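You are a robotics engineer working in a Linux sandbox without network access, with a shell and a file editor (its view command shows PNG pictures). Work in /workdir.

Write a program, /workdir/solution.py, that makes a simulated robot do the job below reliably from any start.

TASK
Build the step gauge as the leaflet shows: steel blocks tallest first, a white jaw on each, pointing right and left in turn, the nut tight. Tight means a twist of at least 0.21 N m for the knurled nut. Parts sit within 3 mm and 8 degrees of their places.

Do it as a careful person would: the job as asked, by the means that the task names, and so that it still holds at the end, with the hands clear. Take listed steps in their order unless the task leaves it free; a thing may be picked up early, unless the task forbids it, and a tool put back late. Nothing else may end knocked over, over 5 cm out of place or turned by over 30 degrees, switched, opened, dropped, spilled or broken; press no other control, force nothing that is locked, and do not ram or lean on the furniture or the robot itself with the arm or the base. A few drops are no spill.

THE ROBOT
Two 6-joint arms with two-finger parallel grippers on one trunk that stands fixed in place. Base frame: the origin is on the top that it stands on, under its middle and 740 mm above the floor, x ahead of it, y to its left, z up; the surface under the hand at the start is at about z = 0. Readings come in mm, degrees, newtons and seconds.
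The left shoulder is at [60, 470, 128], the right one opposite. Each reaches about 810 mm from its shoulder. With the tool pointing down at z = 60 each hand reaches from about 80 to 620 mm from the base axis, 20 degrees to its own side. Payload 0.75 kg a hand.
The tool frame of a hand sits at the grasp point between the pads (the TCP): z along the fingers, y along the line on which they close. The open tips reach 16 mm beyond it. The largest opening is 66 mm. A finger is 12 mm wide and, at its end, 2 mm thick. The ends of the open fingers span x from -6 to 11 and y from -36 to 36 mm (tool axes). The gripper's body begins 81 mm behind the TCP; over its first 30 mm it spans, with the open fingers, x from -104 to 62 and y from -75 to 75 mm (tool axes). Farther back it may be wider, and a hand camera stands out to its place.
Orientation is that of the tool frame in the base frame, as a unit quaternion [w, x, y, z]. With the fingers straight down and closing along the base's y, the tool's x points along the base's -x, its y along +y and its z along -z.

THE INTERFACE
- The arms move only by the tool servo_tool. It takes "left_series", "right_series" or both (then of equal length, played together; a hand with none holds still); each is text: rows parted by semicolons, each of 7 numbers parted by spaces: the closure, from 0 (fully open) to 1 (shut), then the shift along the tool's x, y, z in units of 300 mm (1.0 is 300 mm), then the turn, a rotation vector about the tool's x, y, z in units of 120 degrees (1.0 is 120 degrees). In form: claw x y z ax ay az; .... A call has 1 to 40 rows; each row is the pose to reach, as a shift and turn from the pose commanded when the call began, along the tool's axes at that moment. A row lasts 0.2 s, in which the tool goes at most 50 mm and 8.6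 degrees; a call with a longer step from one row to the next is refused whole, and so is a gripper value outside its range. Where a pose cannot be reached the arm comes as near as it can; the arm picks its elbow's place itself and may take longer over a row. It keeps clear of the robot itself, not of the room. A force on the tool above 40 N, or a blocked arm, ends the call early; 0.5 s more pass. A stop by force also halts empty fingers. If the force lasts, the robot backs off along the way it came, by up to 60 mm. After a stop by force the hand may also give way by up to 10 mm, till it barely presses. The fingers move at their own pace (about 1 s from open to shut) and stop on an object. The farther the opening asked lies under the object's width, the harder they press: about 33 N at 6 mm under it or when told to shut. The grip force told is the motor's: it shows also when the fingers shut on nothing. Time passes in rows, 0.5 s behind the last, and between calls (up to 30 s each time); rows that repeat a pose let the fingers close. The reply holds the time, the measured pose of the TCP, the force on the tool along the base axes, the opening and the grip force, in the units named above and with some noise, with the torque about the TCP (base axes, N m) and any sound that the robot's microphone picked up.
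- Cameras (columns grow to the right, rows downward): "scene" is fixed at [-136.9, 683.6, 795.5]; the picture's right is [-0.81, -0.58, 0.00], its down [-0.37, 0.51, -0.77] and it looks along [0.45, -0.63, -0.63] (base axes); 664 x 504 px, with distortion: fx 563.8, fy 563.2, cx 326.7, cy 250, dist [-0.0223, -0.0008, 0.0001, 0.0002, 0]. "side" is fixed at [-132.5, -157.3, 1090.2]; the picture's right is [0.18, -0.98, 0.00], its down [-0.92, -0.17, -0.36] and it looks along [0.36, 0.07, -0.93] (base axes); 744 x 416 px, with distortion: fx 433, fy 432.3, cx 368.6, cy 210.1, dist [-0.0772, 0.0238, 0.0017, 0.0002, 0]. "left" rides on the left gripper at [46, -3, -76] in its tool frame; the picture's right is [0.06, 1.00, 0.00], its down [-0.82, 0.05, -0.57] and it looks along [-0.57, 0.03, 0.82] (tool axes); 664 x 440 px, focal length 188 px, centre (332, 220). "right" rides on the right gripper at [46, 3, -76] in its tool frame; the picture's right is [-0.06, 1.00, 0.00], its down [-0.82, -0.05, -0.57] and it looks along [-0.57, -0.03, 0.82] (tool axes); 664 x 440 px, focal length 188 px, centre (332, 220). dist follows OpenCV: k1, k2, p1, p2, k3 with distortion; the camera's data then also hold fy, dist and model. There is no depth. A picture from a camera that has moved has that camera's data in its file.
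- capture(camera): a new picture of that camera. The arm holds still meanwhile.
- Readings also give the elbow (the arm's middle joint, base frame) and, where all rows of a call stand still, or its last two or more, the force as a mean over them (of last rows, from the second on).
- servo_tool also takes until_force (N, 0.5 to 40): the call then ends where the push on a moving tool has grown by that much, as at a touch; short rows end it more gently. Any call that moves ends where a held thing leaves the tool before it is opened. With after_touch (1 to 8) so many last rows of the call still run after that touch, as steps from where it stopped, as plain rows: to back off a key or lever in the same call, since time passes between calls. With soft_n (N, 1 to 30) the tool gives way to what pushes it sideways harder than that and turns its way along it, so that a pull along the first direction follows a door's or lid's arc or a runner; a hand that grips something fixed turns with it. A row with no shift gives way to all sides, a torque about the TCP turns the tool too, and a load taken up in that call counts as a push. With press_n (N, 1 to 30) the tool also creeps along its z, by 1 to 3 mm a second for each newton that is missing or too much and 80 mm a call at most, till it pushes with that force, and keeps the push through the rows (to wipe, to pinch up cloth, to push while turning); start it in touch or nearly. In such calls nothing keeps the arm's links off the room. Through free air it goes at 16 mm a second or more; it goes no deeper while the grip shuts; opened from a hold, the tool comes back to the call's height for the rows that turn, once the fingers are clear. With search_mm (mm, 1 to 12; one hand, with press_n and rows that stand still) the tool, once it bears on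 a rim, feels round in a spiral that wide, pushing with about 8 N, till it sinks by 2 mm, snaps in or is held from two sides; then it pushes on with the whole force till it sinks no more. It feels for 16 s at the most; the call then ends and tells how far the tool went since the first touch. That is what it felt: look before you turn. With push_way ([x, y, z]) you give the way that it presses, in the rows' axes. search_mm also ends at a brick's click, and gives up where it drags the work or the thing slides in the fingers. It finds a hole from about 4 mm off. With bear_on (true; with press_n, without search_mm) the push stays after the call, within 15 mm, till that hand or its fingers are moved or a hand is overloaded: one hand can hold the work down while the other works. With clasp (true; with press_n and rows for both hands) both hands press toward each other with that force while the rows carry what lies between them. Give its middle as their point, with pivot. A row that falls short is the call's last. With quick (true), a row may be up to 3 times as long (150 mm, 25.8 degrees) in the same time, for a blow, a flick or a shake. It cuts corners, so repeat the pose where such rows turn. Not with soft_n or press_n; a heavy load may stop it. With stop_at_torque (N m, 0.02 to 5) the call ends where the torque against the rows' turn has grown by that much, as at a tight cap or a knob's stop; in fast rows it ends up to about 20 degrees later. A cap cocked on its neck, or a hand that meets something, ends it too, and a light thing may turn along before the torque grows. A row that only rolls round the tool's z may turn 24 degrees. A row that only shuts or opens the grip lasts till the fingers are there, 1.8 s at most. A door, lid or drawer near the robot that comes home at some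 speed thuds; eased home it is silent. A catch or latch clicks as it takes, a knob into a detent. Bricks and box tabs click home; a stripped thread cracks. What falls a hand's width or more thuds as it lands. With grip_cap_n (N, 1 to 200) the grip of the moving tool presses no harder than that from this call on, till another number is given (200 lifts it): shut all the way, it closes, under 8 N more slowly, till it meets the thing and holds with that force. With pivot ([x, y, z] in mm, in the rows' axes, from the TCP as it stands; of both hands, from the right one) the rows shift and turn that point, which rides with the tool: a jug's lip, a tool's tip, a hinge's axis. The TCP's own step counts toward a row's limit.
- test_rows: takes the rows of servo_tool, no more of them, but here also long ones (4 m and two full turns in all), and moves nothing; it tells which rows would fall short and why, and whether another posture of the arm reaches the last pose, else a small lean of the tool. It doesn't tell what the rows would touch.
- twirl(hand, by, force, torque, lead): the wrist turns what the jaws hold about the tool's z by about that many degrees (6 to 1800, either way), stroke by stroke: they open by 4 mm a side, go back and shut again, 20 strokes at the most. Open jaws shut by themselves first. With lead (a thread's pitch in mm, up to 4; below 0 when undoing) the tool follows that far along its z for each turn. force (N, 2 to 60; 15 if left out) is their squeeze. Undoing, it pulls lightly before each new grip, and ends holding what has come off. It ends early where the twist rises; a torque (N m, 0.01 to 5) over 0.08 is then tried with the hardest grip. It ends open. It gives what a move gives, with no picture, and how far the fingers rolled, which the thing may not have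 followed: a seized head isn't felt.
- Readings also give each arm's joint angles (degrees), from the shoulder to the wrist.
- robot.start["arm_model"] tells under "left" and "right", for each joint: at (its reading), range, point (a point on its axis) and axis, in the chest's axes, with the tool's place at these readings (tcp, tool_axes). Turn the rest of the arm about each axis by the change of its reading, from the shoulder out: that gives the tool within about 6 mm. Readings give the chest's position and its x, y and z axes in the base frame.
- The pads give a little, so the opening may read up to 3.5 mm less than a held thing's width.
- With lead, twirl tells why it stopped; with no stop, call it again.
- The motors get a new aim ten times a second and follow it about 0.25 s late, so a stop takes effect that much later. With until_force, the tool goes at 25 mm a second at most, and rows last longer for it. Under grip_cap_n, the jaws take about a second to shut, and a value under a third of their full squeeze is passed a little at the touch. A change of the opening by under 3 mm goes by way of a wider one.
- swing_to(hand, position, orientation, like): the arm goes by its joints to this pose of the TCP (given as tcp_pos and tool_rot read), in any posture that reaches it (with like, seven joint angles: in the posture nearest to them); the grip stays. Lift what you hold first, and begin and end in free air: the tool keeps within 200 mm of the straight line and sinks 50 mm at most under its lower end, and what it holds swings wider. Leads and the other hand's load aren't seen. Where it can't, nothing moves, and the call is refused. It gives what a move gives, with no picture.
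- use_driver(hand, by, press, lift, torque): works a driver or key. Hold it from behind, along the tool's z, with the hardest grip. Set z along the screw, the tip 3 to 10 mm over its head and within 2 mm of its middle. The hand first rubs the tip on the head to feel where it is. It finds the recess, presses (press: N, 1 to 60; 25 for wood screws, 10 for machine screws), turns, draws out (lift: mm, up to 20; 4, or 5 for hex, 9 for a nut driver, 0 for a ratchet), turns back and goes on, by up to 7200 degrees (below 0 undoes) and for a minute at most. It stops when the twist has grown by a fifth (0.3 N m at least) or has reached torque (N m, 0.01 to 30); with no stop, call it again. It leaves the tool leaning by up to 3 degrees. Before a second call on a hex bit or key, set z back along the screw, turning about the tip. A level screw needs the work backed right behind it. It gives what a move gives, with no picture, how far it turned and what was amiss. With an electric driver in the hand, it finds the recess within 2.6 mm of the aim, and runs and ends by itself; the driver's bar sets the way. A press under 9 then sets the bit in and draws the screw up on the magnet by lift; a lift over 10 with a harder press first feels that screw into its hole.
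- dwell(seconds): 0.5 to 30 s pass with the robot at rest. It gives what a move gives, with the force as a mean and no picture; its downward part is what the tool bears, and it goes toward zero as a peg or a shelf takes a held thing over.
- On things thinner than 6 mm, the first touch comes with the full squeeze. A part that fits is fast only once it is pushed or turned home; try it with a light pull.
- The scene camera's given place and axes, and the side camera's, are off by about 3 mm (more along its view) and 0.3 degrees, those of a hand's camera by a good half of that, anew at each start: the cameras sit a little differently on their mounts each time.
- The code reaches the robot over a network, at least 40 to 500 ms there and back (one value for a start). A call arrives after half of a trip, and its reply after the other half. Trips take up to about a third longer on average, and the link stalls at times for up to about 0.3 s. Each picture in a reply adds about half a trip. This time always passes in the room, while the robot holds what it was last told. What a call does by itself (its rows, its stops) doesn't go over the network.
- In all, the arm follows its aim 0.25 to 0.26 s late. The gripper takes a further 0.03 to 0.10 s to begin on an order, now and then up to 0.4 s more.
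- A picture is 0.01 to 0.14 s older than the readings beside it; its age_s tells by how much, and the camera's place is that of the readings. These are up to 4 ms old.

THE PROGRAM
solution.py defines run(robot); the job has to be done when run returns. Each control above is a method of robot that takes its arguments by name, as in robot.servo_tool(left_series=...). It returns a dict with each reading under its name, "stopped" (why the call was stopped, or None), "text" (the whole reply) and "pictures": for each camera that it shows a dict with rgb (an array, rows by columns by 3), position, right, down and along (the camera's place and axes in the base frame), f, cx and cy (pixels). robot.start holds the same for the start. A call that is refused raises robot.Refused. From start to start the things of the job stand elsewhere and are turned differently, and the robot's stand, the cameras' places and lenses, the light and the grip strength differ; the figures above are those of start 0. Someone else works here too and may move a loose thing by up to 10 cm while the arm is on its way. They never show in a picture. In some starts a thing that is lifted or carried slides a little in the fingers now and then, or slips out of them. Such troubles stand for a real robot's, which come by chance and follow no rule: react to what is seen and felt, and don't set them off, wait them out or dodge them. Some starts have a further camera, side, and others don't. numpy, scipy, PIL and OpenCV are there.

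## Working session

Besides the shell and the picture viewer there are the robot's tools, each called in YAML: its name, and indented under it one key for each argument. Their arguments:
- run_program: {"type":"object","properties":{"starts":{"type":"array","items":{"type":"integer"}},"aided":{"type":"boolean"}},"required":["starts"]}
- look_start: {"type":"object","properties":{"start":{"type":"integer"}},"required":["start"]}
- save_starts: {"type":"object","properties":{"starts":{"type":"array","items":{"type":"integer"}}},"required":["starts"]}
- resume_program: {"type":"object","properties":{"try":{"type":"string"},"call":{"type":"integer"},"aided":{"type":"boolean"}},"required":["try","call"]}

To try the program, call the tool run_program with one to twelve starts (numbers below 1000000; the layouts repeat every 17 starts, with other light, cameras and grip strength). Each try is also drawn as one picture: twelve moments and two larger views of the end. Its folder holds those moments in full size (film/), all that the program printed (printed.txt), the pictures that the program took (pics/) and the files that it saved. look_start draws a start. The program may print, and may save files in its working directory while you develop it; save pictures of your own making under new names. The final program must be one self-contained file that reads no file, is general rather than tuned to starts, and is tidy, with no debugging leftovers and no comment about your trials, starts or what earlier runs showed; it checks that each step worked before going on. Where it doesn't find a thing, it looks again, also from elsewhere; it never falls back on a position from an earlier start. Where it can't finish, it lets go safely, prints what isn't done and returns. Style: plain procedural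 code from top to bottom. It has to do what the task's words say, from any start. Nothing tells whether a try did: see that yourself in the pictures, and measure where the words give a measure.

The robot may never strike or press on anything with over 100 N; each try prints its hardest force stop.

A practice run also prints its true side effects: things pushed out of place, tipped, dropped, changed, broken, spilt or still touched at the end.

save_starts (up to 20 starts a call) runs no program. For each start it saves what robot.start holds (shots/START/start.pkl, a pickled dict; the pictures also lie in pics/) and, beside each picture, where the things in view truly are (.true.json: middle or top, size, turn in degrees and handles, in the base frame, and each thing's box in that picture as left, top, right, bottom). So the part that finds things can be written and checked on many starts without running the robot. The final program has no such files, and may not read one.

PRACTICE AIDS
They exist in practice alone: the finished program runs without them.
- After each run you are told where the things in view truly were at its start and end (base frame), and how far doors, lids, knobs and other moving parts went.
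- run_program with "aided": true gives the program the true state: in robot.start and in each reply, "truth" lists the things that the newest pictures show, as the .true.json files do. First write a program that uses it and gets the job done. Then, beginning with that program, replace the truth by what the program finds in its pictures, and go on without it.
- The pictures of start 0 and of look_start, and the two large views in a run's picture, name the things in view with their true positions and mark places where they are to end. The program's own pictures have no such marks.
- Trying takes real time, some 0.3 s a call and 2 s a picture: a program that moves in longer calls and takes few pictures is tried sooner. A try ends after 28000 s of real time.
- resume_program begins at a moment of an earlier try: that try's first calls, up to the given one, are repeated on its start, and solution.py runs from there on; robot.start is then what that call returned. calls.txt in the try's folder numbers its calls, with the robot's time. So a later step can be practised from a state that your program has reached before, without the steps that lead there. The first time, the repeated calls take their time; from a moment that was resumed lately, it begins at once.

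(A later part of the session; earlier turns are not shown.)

run_program:
  starts: [136,137,138,139,140,141,142]

```text
start 136: the program ran to its end; ended at 2109 s after 798 calls; force stops 0; side effects: none; picture: runs/056_start136/film.png
truly, at the start (base frame, mm): step gauge base middle [249.0, -37.0, 78.0], turned -7.0 degrees; thirty millimetre block middle [367.0, 75.0, 27.0], turned 154.0 degrees; ceramic jaw middle [173.0, -325.0, 5.0], turned -32.0 degrees; twenty-four millimetre block middle [158.0, 200.0, 12.0], turned -124.0 degrees; ceramic jaw middle [215.0, -188.0, 21.0], turned 85.0 degrees; eighteen millimetre block middle [368.0, 168.0, 21.0], turned 152.0 degrees; ceramic jaw middle [379.0, -325.0, 5.0], turned -138.0 degrees; twelve millimetre block middle [125.0, 5.0, 6.0], turned -142.0 degrees; ceramic jaw middle [357.0, -179.0, 17.0], turned -26.0 degrees; knurled nut middle [246.0, -401.0, 9.0], turned -143.0 degrees; block board middle [353.0, 146.0, 6.0], turned -83.0 degrees; jaw board middle [256.0, -177.0, 8.0], turned -84.0 degrees
truly, at the end (base frame, mm): step gauge base middle [249.0, -37.0, 78.0], turned -7.0 degrees; thirty millimetre block middle [249.0, -37.0, 37.0], turned 173.0 degrees; ceramic jaw middle [228.0, -34.0, 141.0], turned 170.0 degrees; twenty-four millimetre block middle [249.0, -37.0, 74.0], turned -98.0 degrees; ceramic jaw middle [228.0, -34.0, 91.0], turned 171.0 degrees; eighteen millimetre block middle [249.0, -37.0, 105.0], turned 171.0 degrees; ceramic jaw middle [271.0, -40.0, 57.0], turned -7.0 degrees; twelve millimetre block middle [249.0, -37.0, 130.0], turned 171.0 degrees; ceramic jaw middle [271.0, -40.0, 119.0], turned -8.0 degrees; knurled nut middle [249.0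, -37.0, 155.0], turned 175.0 degrees; jaw board middle [256.0, -177.0, 8.0], turned -84.0 degrees; block board middle [353.0, 146.0, 6.0], turned -83.0 degrees
Trying again: the right arm was stopped on its way.
Trying again: the jaw has left the fingers.
Trying again: the jaw is not on the rod.
The step gauge is built; the wrist felt 0.30 N m at the nut.

start 137: the program ran to its end; ended at 1668 s after 741 calls; force stops 0; side effects: none; picture: runs/056_start137/film.png
truly, at the start (base frame, mm): step gauge base middle [192.0, 52.0, 78.0], turned -148.0 degrees; thirty millimetre block middle [410.0, 155.0, 27.0], turned -130.0 degrees; ceramic jaw middle [200.0, -163.0, 5.0], turned -15.0 degrees; twenty-four millimetre block middle [252.0, 280.0, 12.0], turned -98.0 degrees; ceramic jaw middle [291.0, -75.0, 5.0], turned -12.0 degrees; eighteen millimetre block middle [401.0, 231.0, 21.0], turned 116.0 degrees; ceramic jaw middle [379.0, -64.0, 5.0], turned 158.0 degrees; twelve millimetre block middle [253.0, 152.0, 6.0], turned 43.0 degrees; ceramic jaw middle [451.0, -138.0, 16.0], turned 116.0 degrees; knurled nut middle [433.0, -291.0, 9.0], turned -15.0 degrees; block board middle [367.0, 226.0, 6.0], turned -93.0 degrees; step gauge leaflet middle [605.0, 17.0, 133.0], turned -87.0 degrees; jaw board middle [356.0, -177.0, 8.0], turned -94.0 degrees
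truly, at the end (base frame, mm): step gauge base middle [192.0, 52.0, 78.0], turned -148.0 degrees; thirty millimetre block middle [192.0, 52.0, 37.0], turned 122.0 degrees; ceramic jaw middle [210.0, 63.0, 141.0], turned 30.0 degrees; twenty-four millimetre block middle [192.0, 52.0, 74.0], turned 121.0 degrees; ceramic jaw middle [173.0, 41.0, 119.0], turned -150.0 degrees; eighteen millimetre block middle [192.0, 52.0, 105.0], turned 30.0 degrees; ceramic jaw middle [173.0, 41.0, 57.0], turned -150.0 degrees; twelve millimetre block middle [191.0, 52.0, 130.0], turned 121.0 degrees; ceramic jaw middle [211.0, 63.0, 91.0], turned 30.0 degrees; knurled nut middle [192.0, 52.0, 155.0], turned 27.0 degrees; block board middle [367.0, 226.0, 6.0], turned -93.0 degrees; jaw board middle [355.0, -177.0, 8.0], turned -94.0 degrees
The step gauge is built; the wrist felt 0.34 N m at the nut.

start 138: the program ran to its end; ended at 2053 s after 870 calls; force stops 0; side effects: none; picture: runs/056_start138/film.png
truly, at the start (base frame, mm): step gauge base middle [236.0, 18.0, 78.0], turned 22.0 degrees; thirty millimetre block middle [327.0, 240.0, 27.0], turned -78.0 degrees; ceramic jaw middle [131.0, -238.0, 17.0], turned 30.0 degrees; twenty-four millimetre block middle [141.0, 309.0, 12.0], turned -129.0 degrees; ceramic jaw middle [159.0, -101.0, 9.0], turned -117.0 degrees; eighteen millimetre block middle [328.0, 306.0, 21.0], turned 59.0 degrees; ceramic jaw middle [268.0, -158.0, 18.0], turned -155.0 degrees; twelve millimetre block middle [92.0, 148.0, 6.0], turned -174.0 degrees; ceramic jaw middle [400.0, -237.0, 5.0], turned 125.0 degrees; knurled nut middle [26.0, -229.0, 9.0], turned -179.0 degrees; jaw board middle [170.0, -189.0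, 8.0], turned -83.0 degrees; block board middle [284.0, 263.0, 6.0], turned -72.0 degrees
truly, at the end (base frame, mm): step gauge base middle [236.0, 18.0, 78.0], turned 22.0 degrees; thirty millimetre block middle [236.0, 18.0, 37.0], turned -68.0 degrees; ceramic jaw middle [256.0, 26.0, 57.0], turned 22.0 degrees; twenty-four millimetre block middle [236.0, 18.0, 74.0], turned 111.0 degrees; ceramic jaw middle [215.0, 9.0, 91.0], turned -157.0 degrees; eighteen millimetre block middle [236.0, 18.0, 105.0], turned -158.0 degrees; ceramic jaw middle [215.0, 11.0, 141.0], turned -162.0 degrees; twelve millimetre block middle [236.0, 18.0, 130.0], turned -159.0 degrees; ceramic jaw middle [256.0, 26.0, 119.0], turned 21.0 degrees; knurled nut middle [236.0, 18.0, 155.0], turned 174.0 degrees; block board middle [284.0, 263.0, 6.0], turned -72.0 degrees; jaw board middle [170.0, -188.0, 8.0], turned -82.0 degrees
Trying again: the fingers did not get the jaw.
The step gauge is built; the wrist felt 0.34 N m at the nut.

start 139: the program ran to its end; ended at 1870 s after 886 calls; force stops 0; side effects: none; picture: runs/056_start139/film.png
truly, at the start (base frame, mm): step gauge base middle [112.0, 134.0, 78.0], turned -97.0 degrees; thirty millimetre block middle [365.0, 212.0, 15.0], turned 91.0 degrees; ceramic jaw middle [205.0, -49.0, 15.0], turned 93.0 degrees; twenty-four millimetre block middle [315.0, 371.0, 24.0], turned -66.0 degrees; ceramic jaw middle [295.0, -23.0, 16.0], turned -120.0 degrees; eighteen millimetre block middle [322.0, 316.0, 21.0], turned -2.0 degrees; ceramic jaw middle [325.0, -152.0, 9.0], turned -27.0 degrees; twelve millimetre block middle [421.0, 234.0, 6.0], turned 120.0 degrees; ceramic jaw middle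 [376.0, -30.0, 14.0], turned -144.0 degrees; knurled nut middle [203.0, -276.0, 9.0], turned -39.0 degrees; jaw board middle [309.0, -72.0, 8.0], turned -101.0 degrees; block board middle [334.0, 364.0, 6.0], turned -117.0 degrees; step gauge leaflet middle [621.0, 65.0, 133.0], turned -80.0 degrees
truly, at the end (base frame, mm): step gauge base middle [113.0, 133.0, 78.0], turned -97.0 degrees; thirty millimetre block middle [113.0, 133.0, 37.0], turned 83.0 degrees; ceramic jaw middle [116.0, 155.0, 91.0], turned 82.0 degrees; twenty-four millimetre block middle [113.0, 133.0, 74.0], turned 82.0 degrees; ceramic jaw middle [110.0, 112.0, 57.0], turned -96.0 degrees; eighteen millimetre block middle [113.0, 134.0, 105.0], turned -98.0 degrees; ceramic jaw middle [110.0, 112.0, 119.0], turned -97.0 degrees; twelve millimetre block middle [112.0, 134.0, 130.0], turned 80.0 degrees; ceramic jaw middle [116.0, 155.0, 141.0], turned 80.0 degrees; knurled nut middle [113.0, 133.0, 155.0], turned -79.0 degrees; block board middle [334.0, 364.0, 6.0], turned -117.0 degrees
Trying again: the jaw has shifted too far in the fingers.
Trying again: the jaw is not where it was.
The step gauge is built; the wrist felt 0.34 N m at the nut.

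start 140: the program ran to its end; ended at 2148 s after 890 calls; force stops 0; side effects: none; picture: runs/056_start140/film.png
truly, at the start (base frame, mm): step gauge base middle [151.0, 50.0, 78.0], turned 45.0 degrees; thirty millimetre block middle [321.0, 170.0, 15.0], turned -81.0 degrees; ceramic jaw middle [248.0, -251.0, 15.0], turned 83.0 degrees; twenty-four millimetre block middle [159.0, 262.0, 12.0], turned 152.0 degrees; ceramic jaw middle [261.0, -82.0, 5.0], turned 144.0 degrees; eighteen millimetre block middle [330.0, 368.0, 12.0], turned 167.0 degrees; ceramic jaw middle [357.0, -193.0, 21.0], turned -85.0 degrees; twelve millimetre block middle [282.0, 59.0, 6.0], turned 127.0 degrees; ceramic jaw middle [384.0, -74.0, 5.0], turned 47.0 degrees; knurled nut middle [370.0, -322.0, 9.0], turned 89.0 degrees; step gauge leaflet middle [577.0, -48.0, 133.0], turned -90.0 degrees; jaw board middle [332.0, -195.0, 8.0], turned -85.0 degrees; block board middle [291.0, 275.0, 6.0], turned -106.0 degrees
truly, at the end (base frame, mm): step gauge base middle [153.0, 49.0, 78.0], turned 43.0 degrees; thirty millimetre block middle [152.0, 49.0, 37.0], turned -48.0 degrees; ceramic jaw middle [169.0, 63.0, 119.0], turned 43.0 degrees; twenty-four millimetre block middle [152.0, 49.0, 74.0], turned -48.0 degrees; ceramic jaw middle [169.0, 63.0, 57.0], turned 42.0 degrees; eighteen millimetre block middle [153.0, 49.0, 105.0], turned 132.0 degrees; ceramic jaw middle [137.0, 34.0, 91.0], turned -138.0 degrees; twelve millimetre block middle [153.0, 48.0, 130.0], turned 132.0 degrees; ceramic jaw middle [136.0, 35.0, 141.0], turned -141.0 degrees; knurled nut middle [153.0, 49.0, 155.0], turned -134.0 degrees; block board middle [291.0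, 275.0, 6.0], turned -106.0 degrees; jaw board middle [333.0, -195.0, 8.0], turned -85.0 degrees
Trying again: the 24 mm block is not where it was.
The step gauge is built; the wrist felt 0.30 N m at the nut.

start 141: the program ran to its end; ended at 2172 s after 831 calls; force stops 0; side effects: none; picture: runs/056_start141/film.png
truly, at the start (base frame, mm): step gauge base middle [265.0, 110.0, 78.0], turned 96.0 degrees; thirty millimetre block middle [434.0, 304.0, 12.0], turned -174.0 degrees; ceramic jaw middle [189.0, -52.0, 9.0], turned 154.0 degrees; twenty-four millimetre block middle [203.0, 313.0, 12.0], turned 8.0 degrees; ceramic jaw middle [260.0, -28.0, 5.0], turned -80.0 degrees; eighteen millimetre block middle [302.0, 389.0, 21.0], turned -97.0 degrees; ceramic jaw middle [366.0, -74.0, 14.0], turned -66.0 degrees; twelve millimetre block middle [195.0, 260.0, 6.0], turned 144.0 degrees; ceramic jaw middle [388.0, -208.0, 10.0], turned 125.0 degrees; knurled nut middle [153.0, -149.0, 9.0], turned 129.0 degrees; jaw board middle [300.0, -130.0, 8.0], turned -90.0 degrees; step gauge leaflet middle [551.0, 69.0, 133.0], turned -90.0 degrees; block board middle [322.0, 345.0, 6.0], turned -83.0 degrees
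truly, at the end (base frame, mm): step gauge base middle [265.0, 111.0, 78.0], turned 96.0 degrees; thirty millimetre block middle [266.0, 110.0, 37.0], turned -175.0 degrees; ceramic jaw middle [264.0, 132.0, 57.0], turned 95.0 degrees; twenty-four millimetre block middle [265.0, 110.0, 74.0], turned 5.0 degrees; ceramic jaw middle [264.0, 133.0, 119.0], turned 94.0 degrees; eighteen millimetre block middle [266.0, 111.0, 105.0], turned 5.0 degrees; ceramic jaw middle [267.0, 88.0, 91.0], turned -85.0 degrees; twelve millimetre block middle [266.0, 111.0, 130.0], turned 94.0 degrees; ceramic jaw middle [267.0, 89.0, 141.0], turned -88.0 degrees; knurled nut middle [265.0, 111.0, 155.0], turned -81.0 degrees; block board middle [322.0, 345.0, 6.0], turned -83.0 degrees; jaw board middle [300.0, -130.0, 8.0], turned -90.0 degrees
Trying again: the fingers did not get the nut.
Trying again: the nut is not where it was.
The step gauge is built; the wrist felt 0.34 N m at the nut.

start 142: the program ran to its end; ended at 1768 s after 694 calls; force stops 0; side effects: none; picture: runs/056_start142/film.png
truly, at the start (base frame, mm): step gauge base middle [211.0, -17.0, 78.0], turned -59.0 degrees; thirty millimetre block middle [315.0, 135.0, 15.0], turned 133.0 degrees; ceramic jaw middle [271.0, -231.0, 17.0], turned 161.0 degrees; twenty-four millimetre block middle [151.0, 203.0, 24.0], turned -131.0 degrees; ceramic jaw middle [349.0, -149.0, 5.0], turned 155.0 degrees; eighteen millimetre block middle [410.0, 318.0, 9.0], turned 114.0 degrees; ceramic jaw middle [409.0, -264.0, 20.0], turned -50.0 degrees; twelve millimetre block middle [213.0, 202.0, 18.0], turned 155.0 degrees; ceramic jaw middle [444.0, -141.0, 5.0], turned 174.0 degrees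; knurled nut middle [113.0, -157.0, 9.0], turned -87.0 degrees; jaw board middle [350.0, -230.0, 8.0], turned -90.0 degrees; block board middle [223.0, 184.0, 6.0], turned -58.0 degrees
truly, at the end (base frame, mm): step gauge base middle [211.0, -17.0, 78.0], turned -59.0 degrees; thirty millimetre block middle [211.0, -17.0, 37.0], turned -150.0 degrees; ceramic jaw middle [200.0, 2.0, 141.0], turned 118.0 degrees; twenty-four millimetre block middle [211.0, -17.0, 74.0], turned -148.0 degrees; ceramic jaw middle [200.0, 2.0, 91.0], turned 119.0 degrees; eighteen millimetre block middle [211.0, -17.0, 105.0], turned 120.0 degrees; ceramic jaw middle [222.0, -36.0, 119.0], turned -60.0 degrees; twelve millimetre block middle [211.0, -17.0, 130.0], turned 120.0 degrees; ceramic jaw middle [222.0, -36.0, 57.0], turned -58.0 degrees; knurled nut middle [211.0, -17.0, 155.0], turned -38.0 degrees; jaw board middle [349.0, -232.0, 8.0], turned -90.0 degrees; block board middle [223.0, 185.0, 6.0], turned -57.0 degrees
Trying again: the jaw has shifted too far in the fingers.
The step gauge is built; the wrist felt 0.36 N m at the nut.
```

View /workdir/runs/056_start136/film.png

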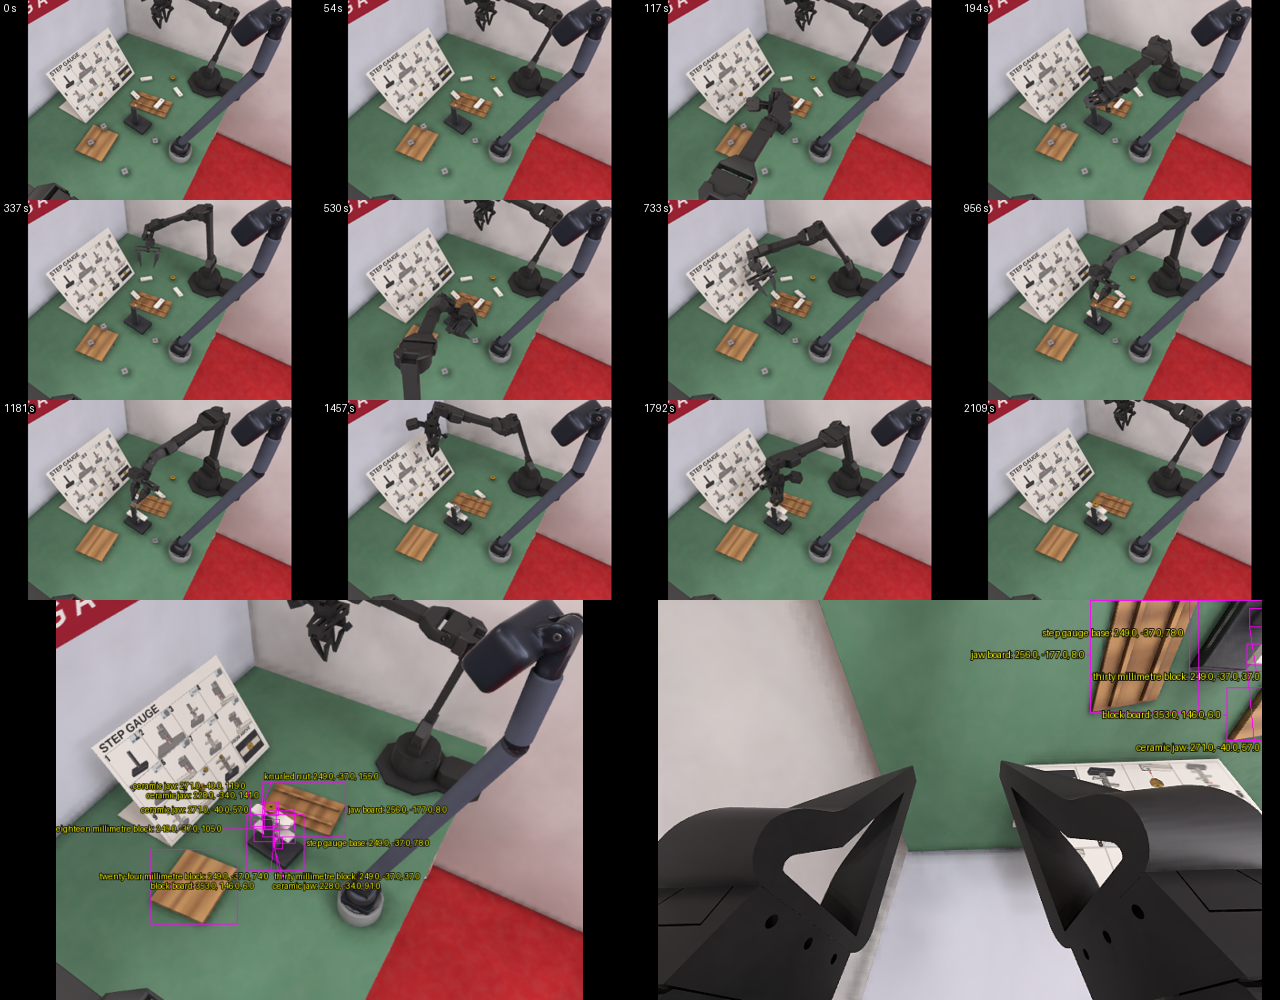

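```bash
cd /workdir; cmp solution.py dev/final_049.py && echo "final in place"; grep -n "^import\|^from" solution.py; for s in 133 134 135; do echo "$s: $(tr '\n' ' ' < runs/049_start$s/printed.txt)"; done
```

```text
final in place
6:import itertools
7:from types import SimpleNamespace as Record
9:import cv2
10:import numpy as np
11:from scipy.optimize import least_squares, linear_sum_assignment
12:from scipy.spatial import ConvexHull
133: Trying again: the nut has left the fingers. The step gauge is built; the wrist felt 0.27 N m at the nut. 
134: Trying again: the fingers did not get the jaw. Trying again: the right arm was stopped on its way. Trying again: the 24 mm block has left the fingers. Trying again: the 24 mm block is not on the rod. The step gauge is built; the wrist felt 0.32 N m at the nut. 
135: The step gauge is built; the wrist felt 0.34 N m at the nut. 
```

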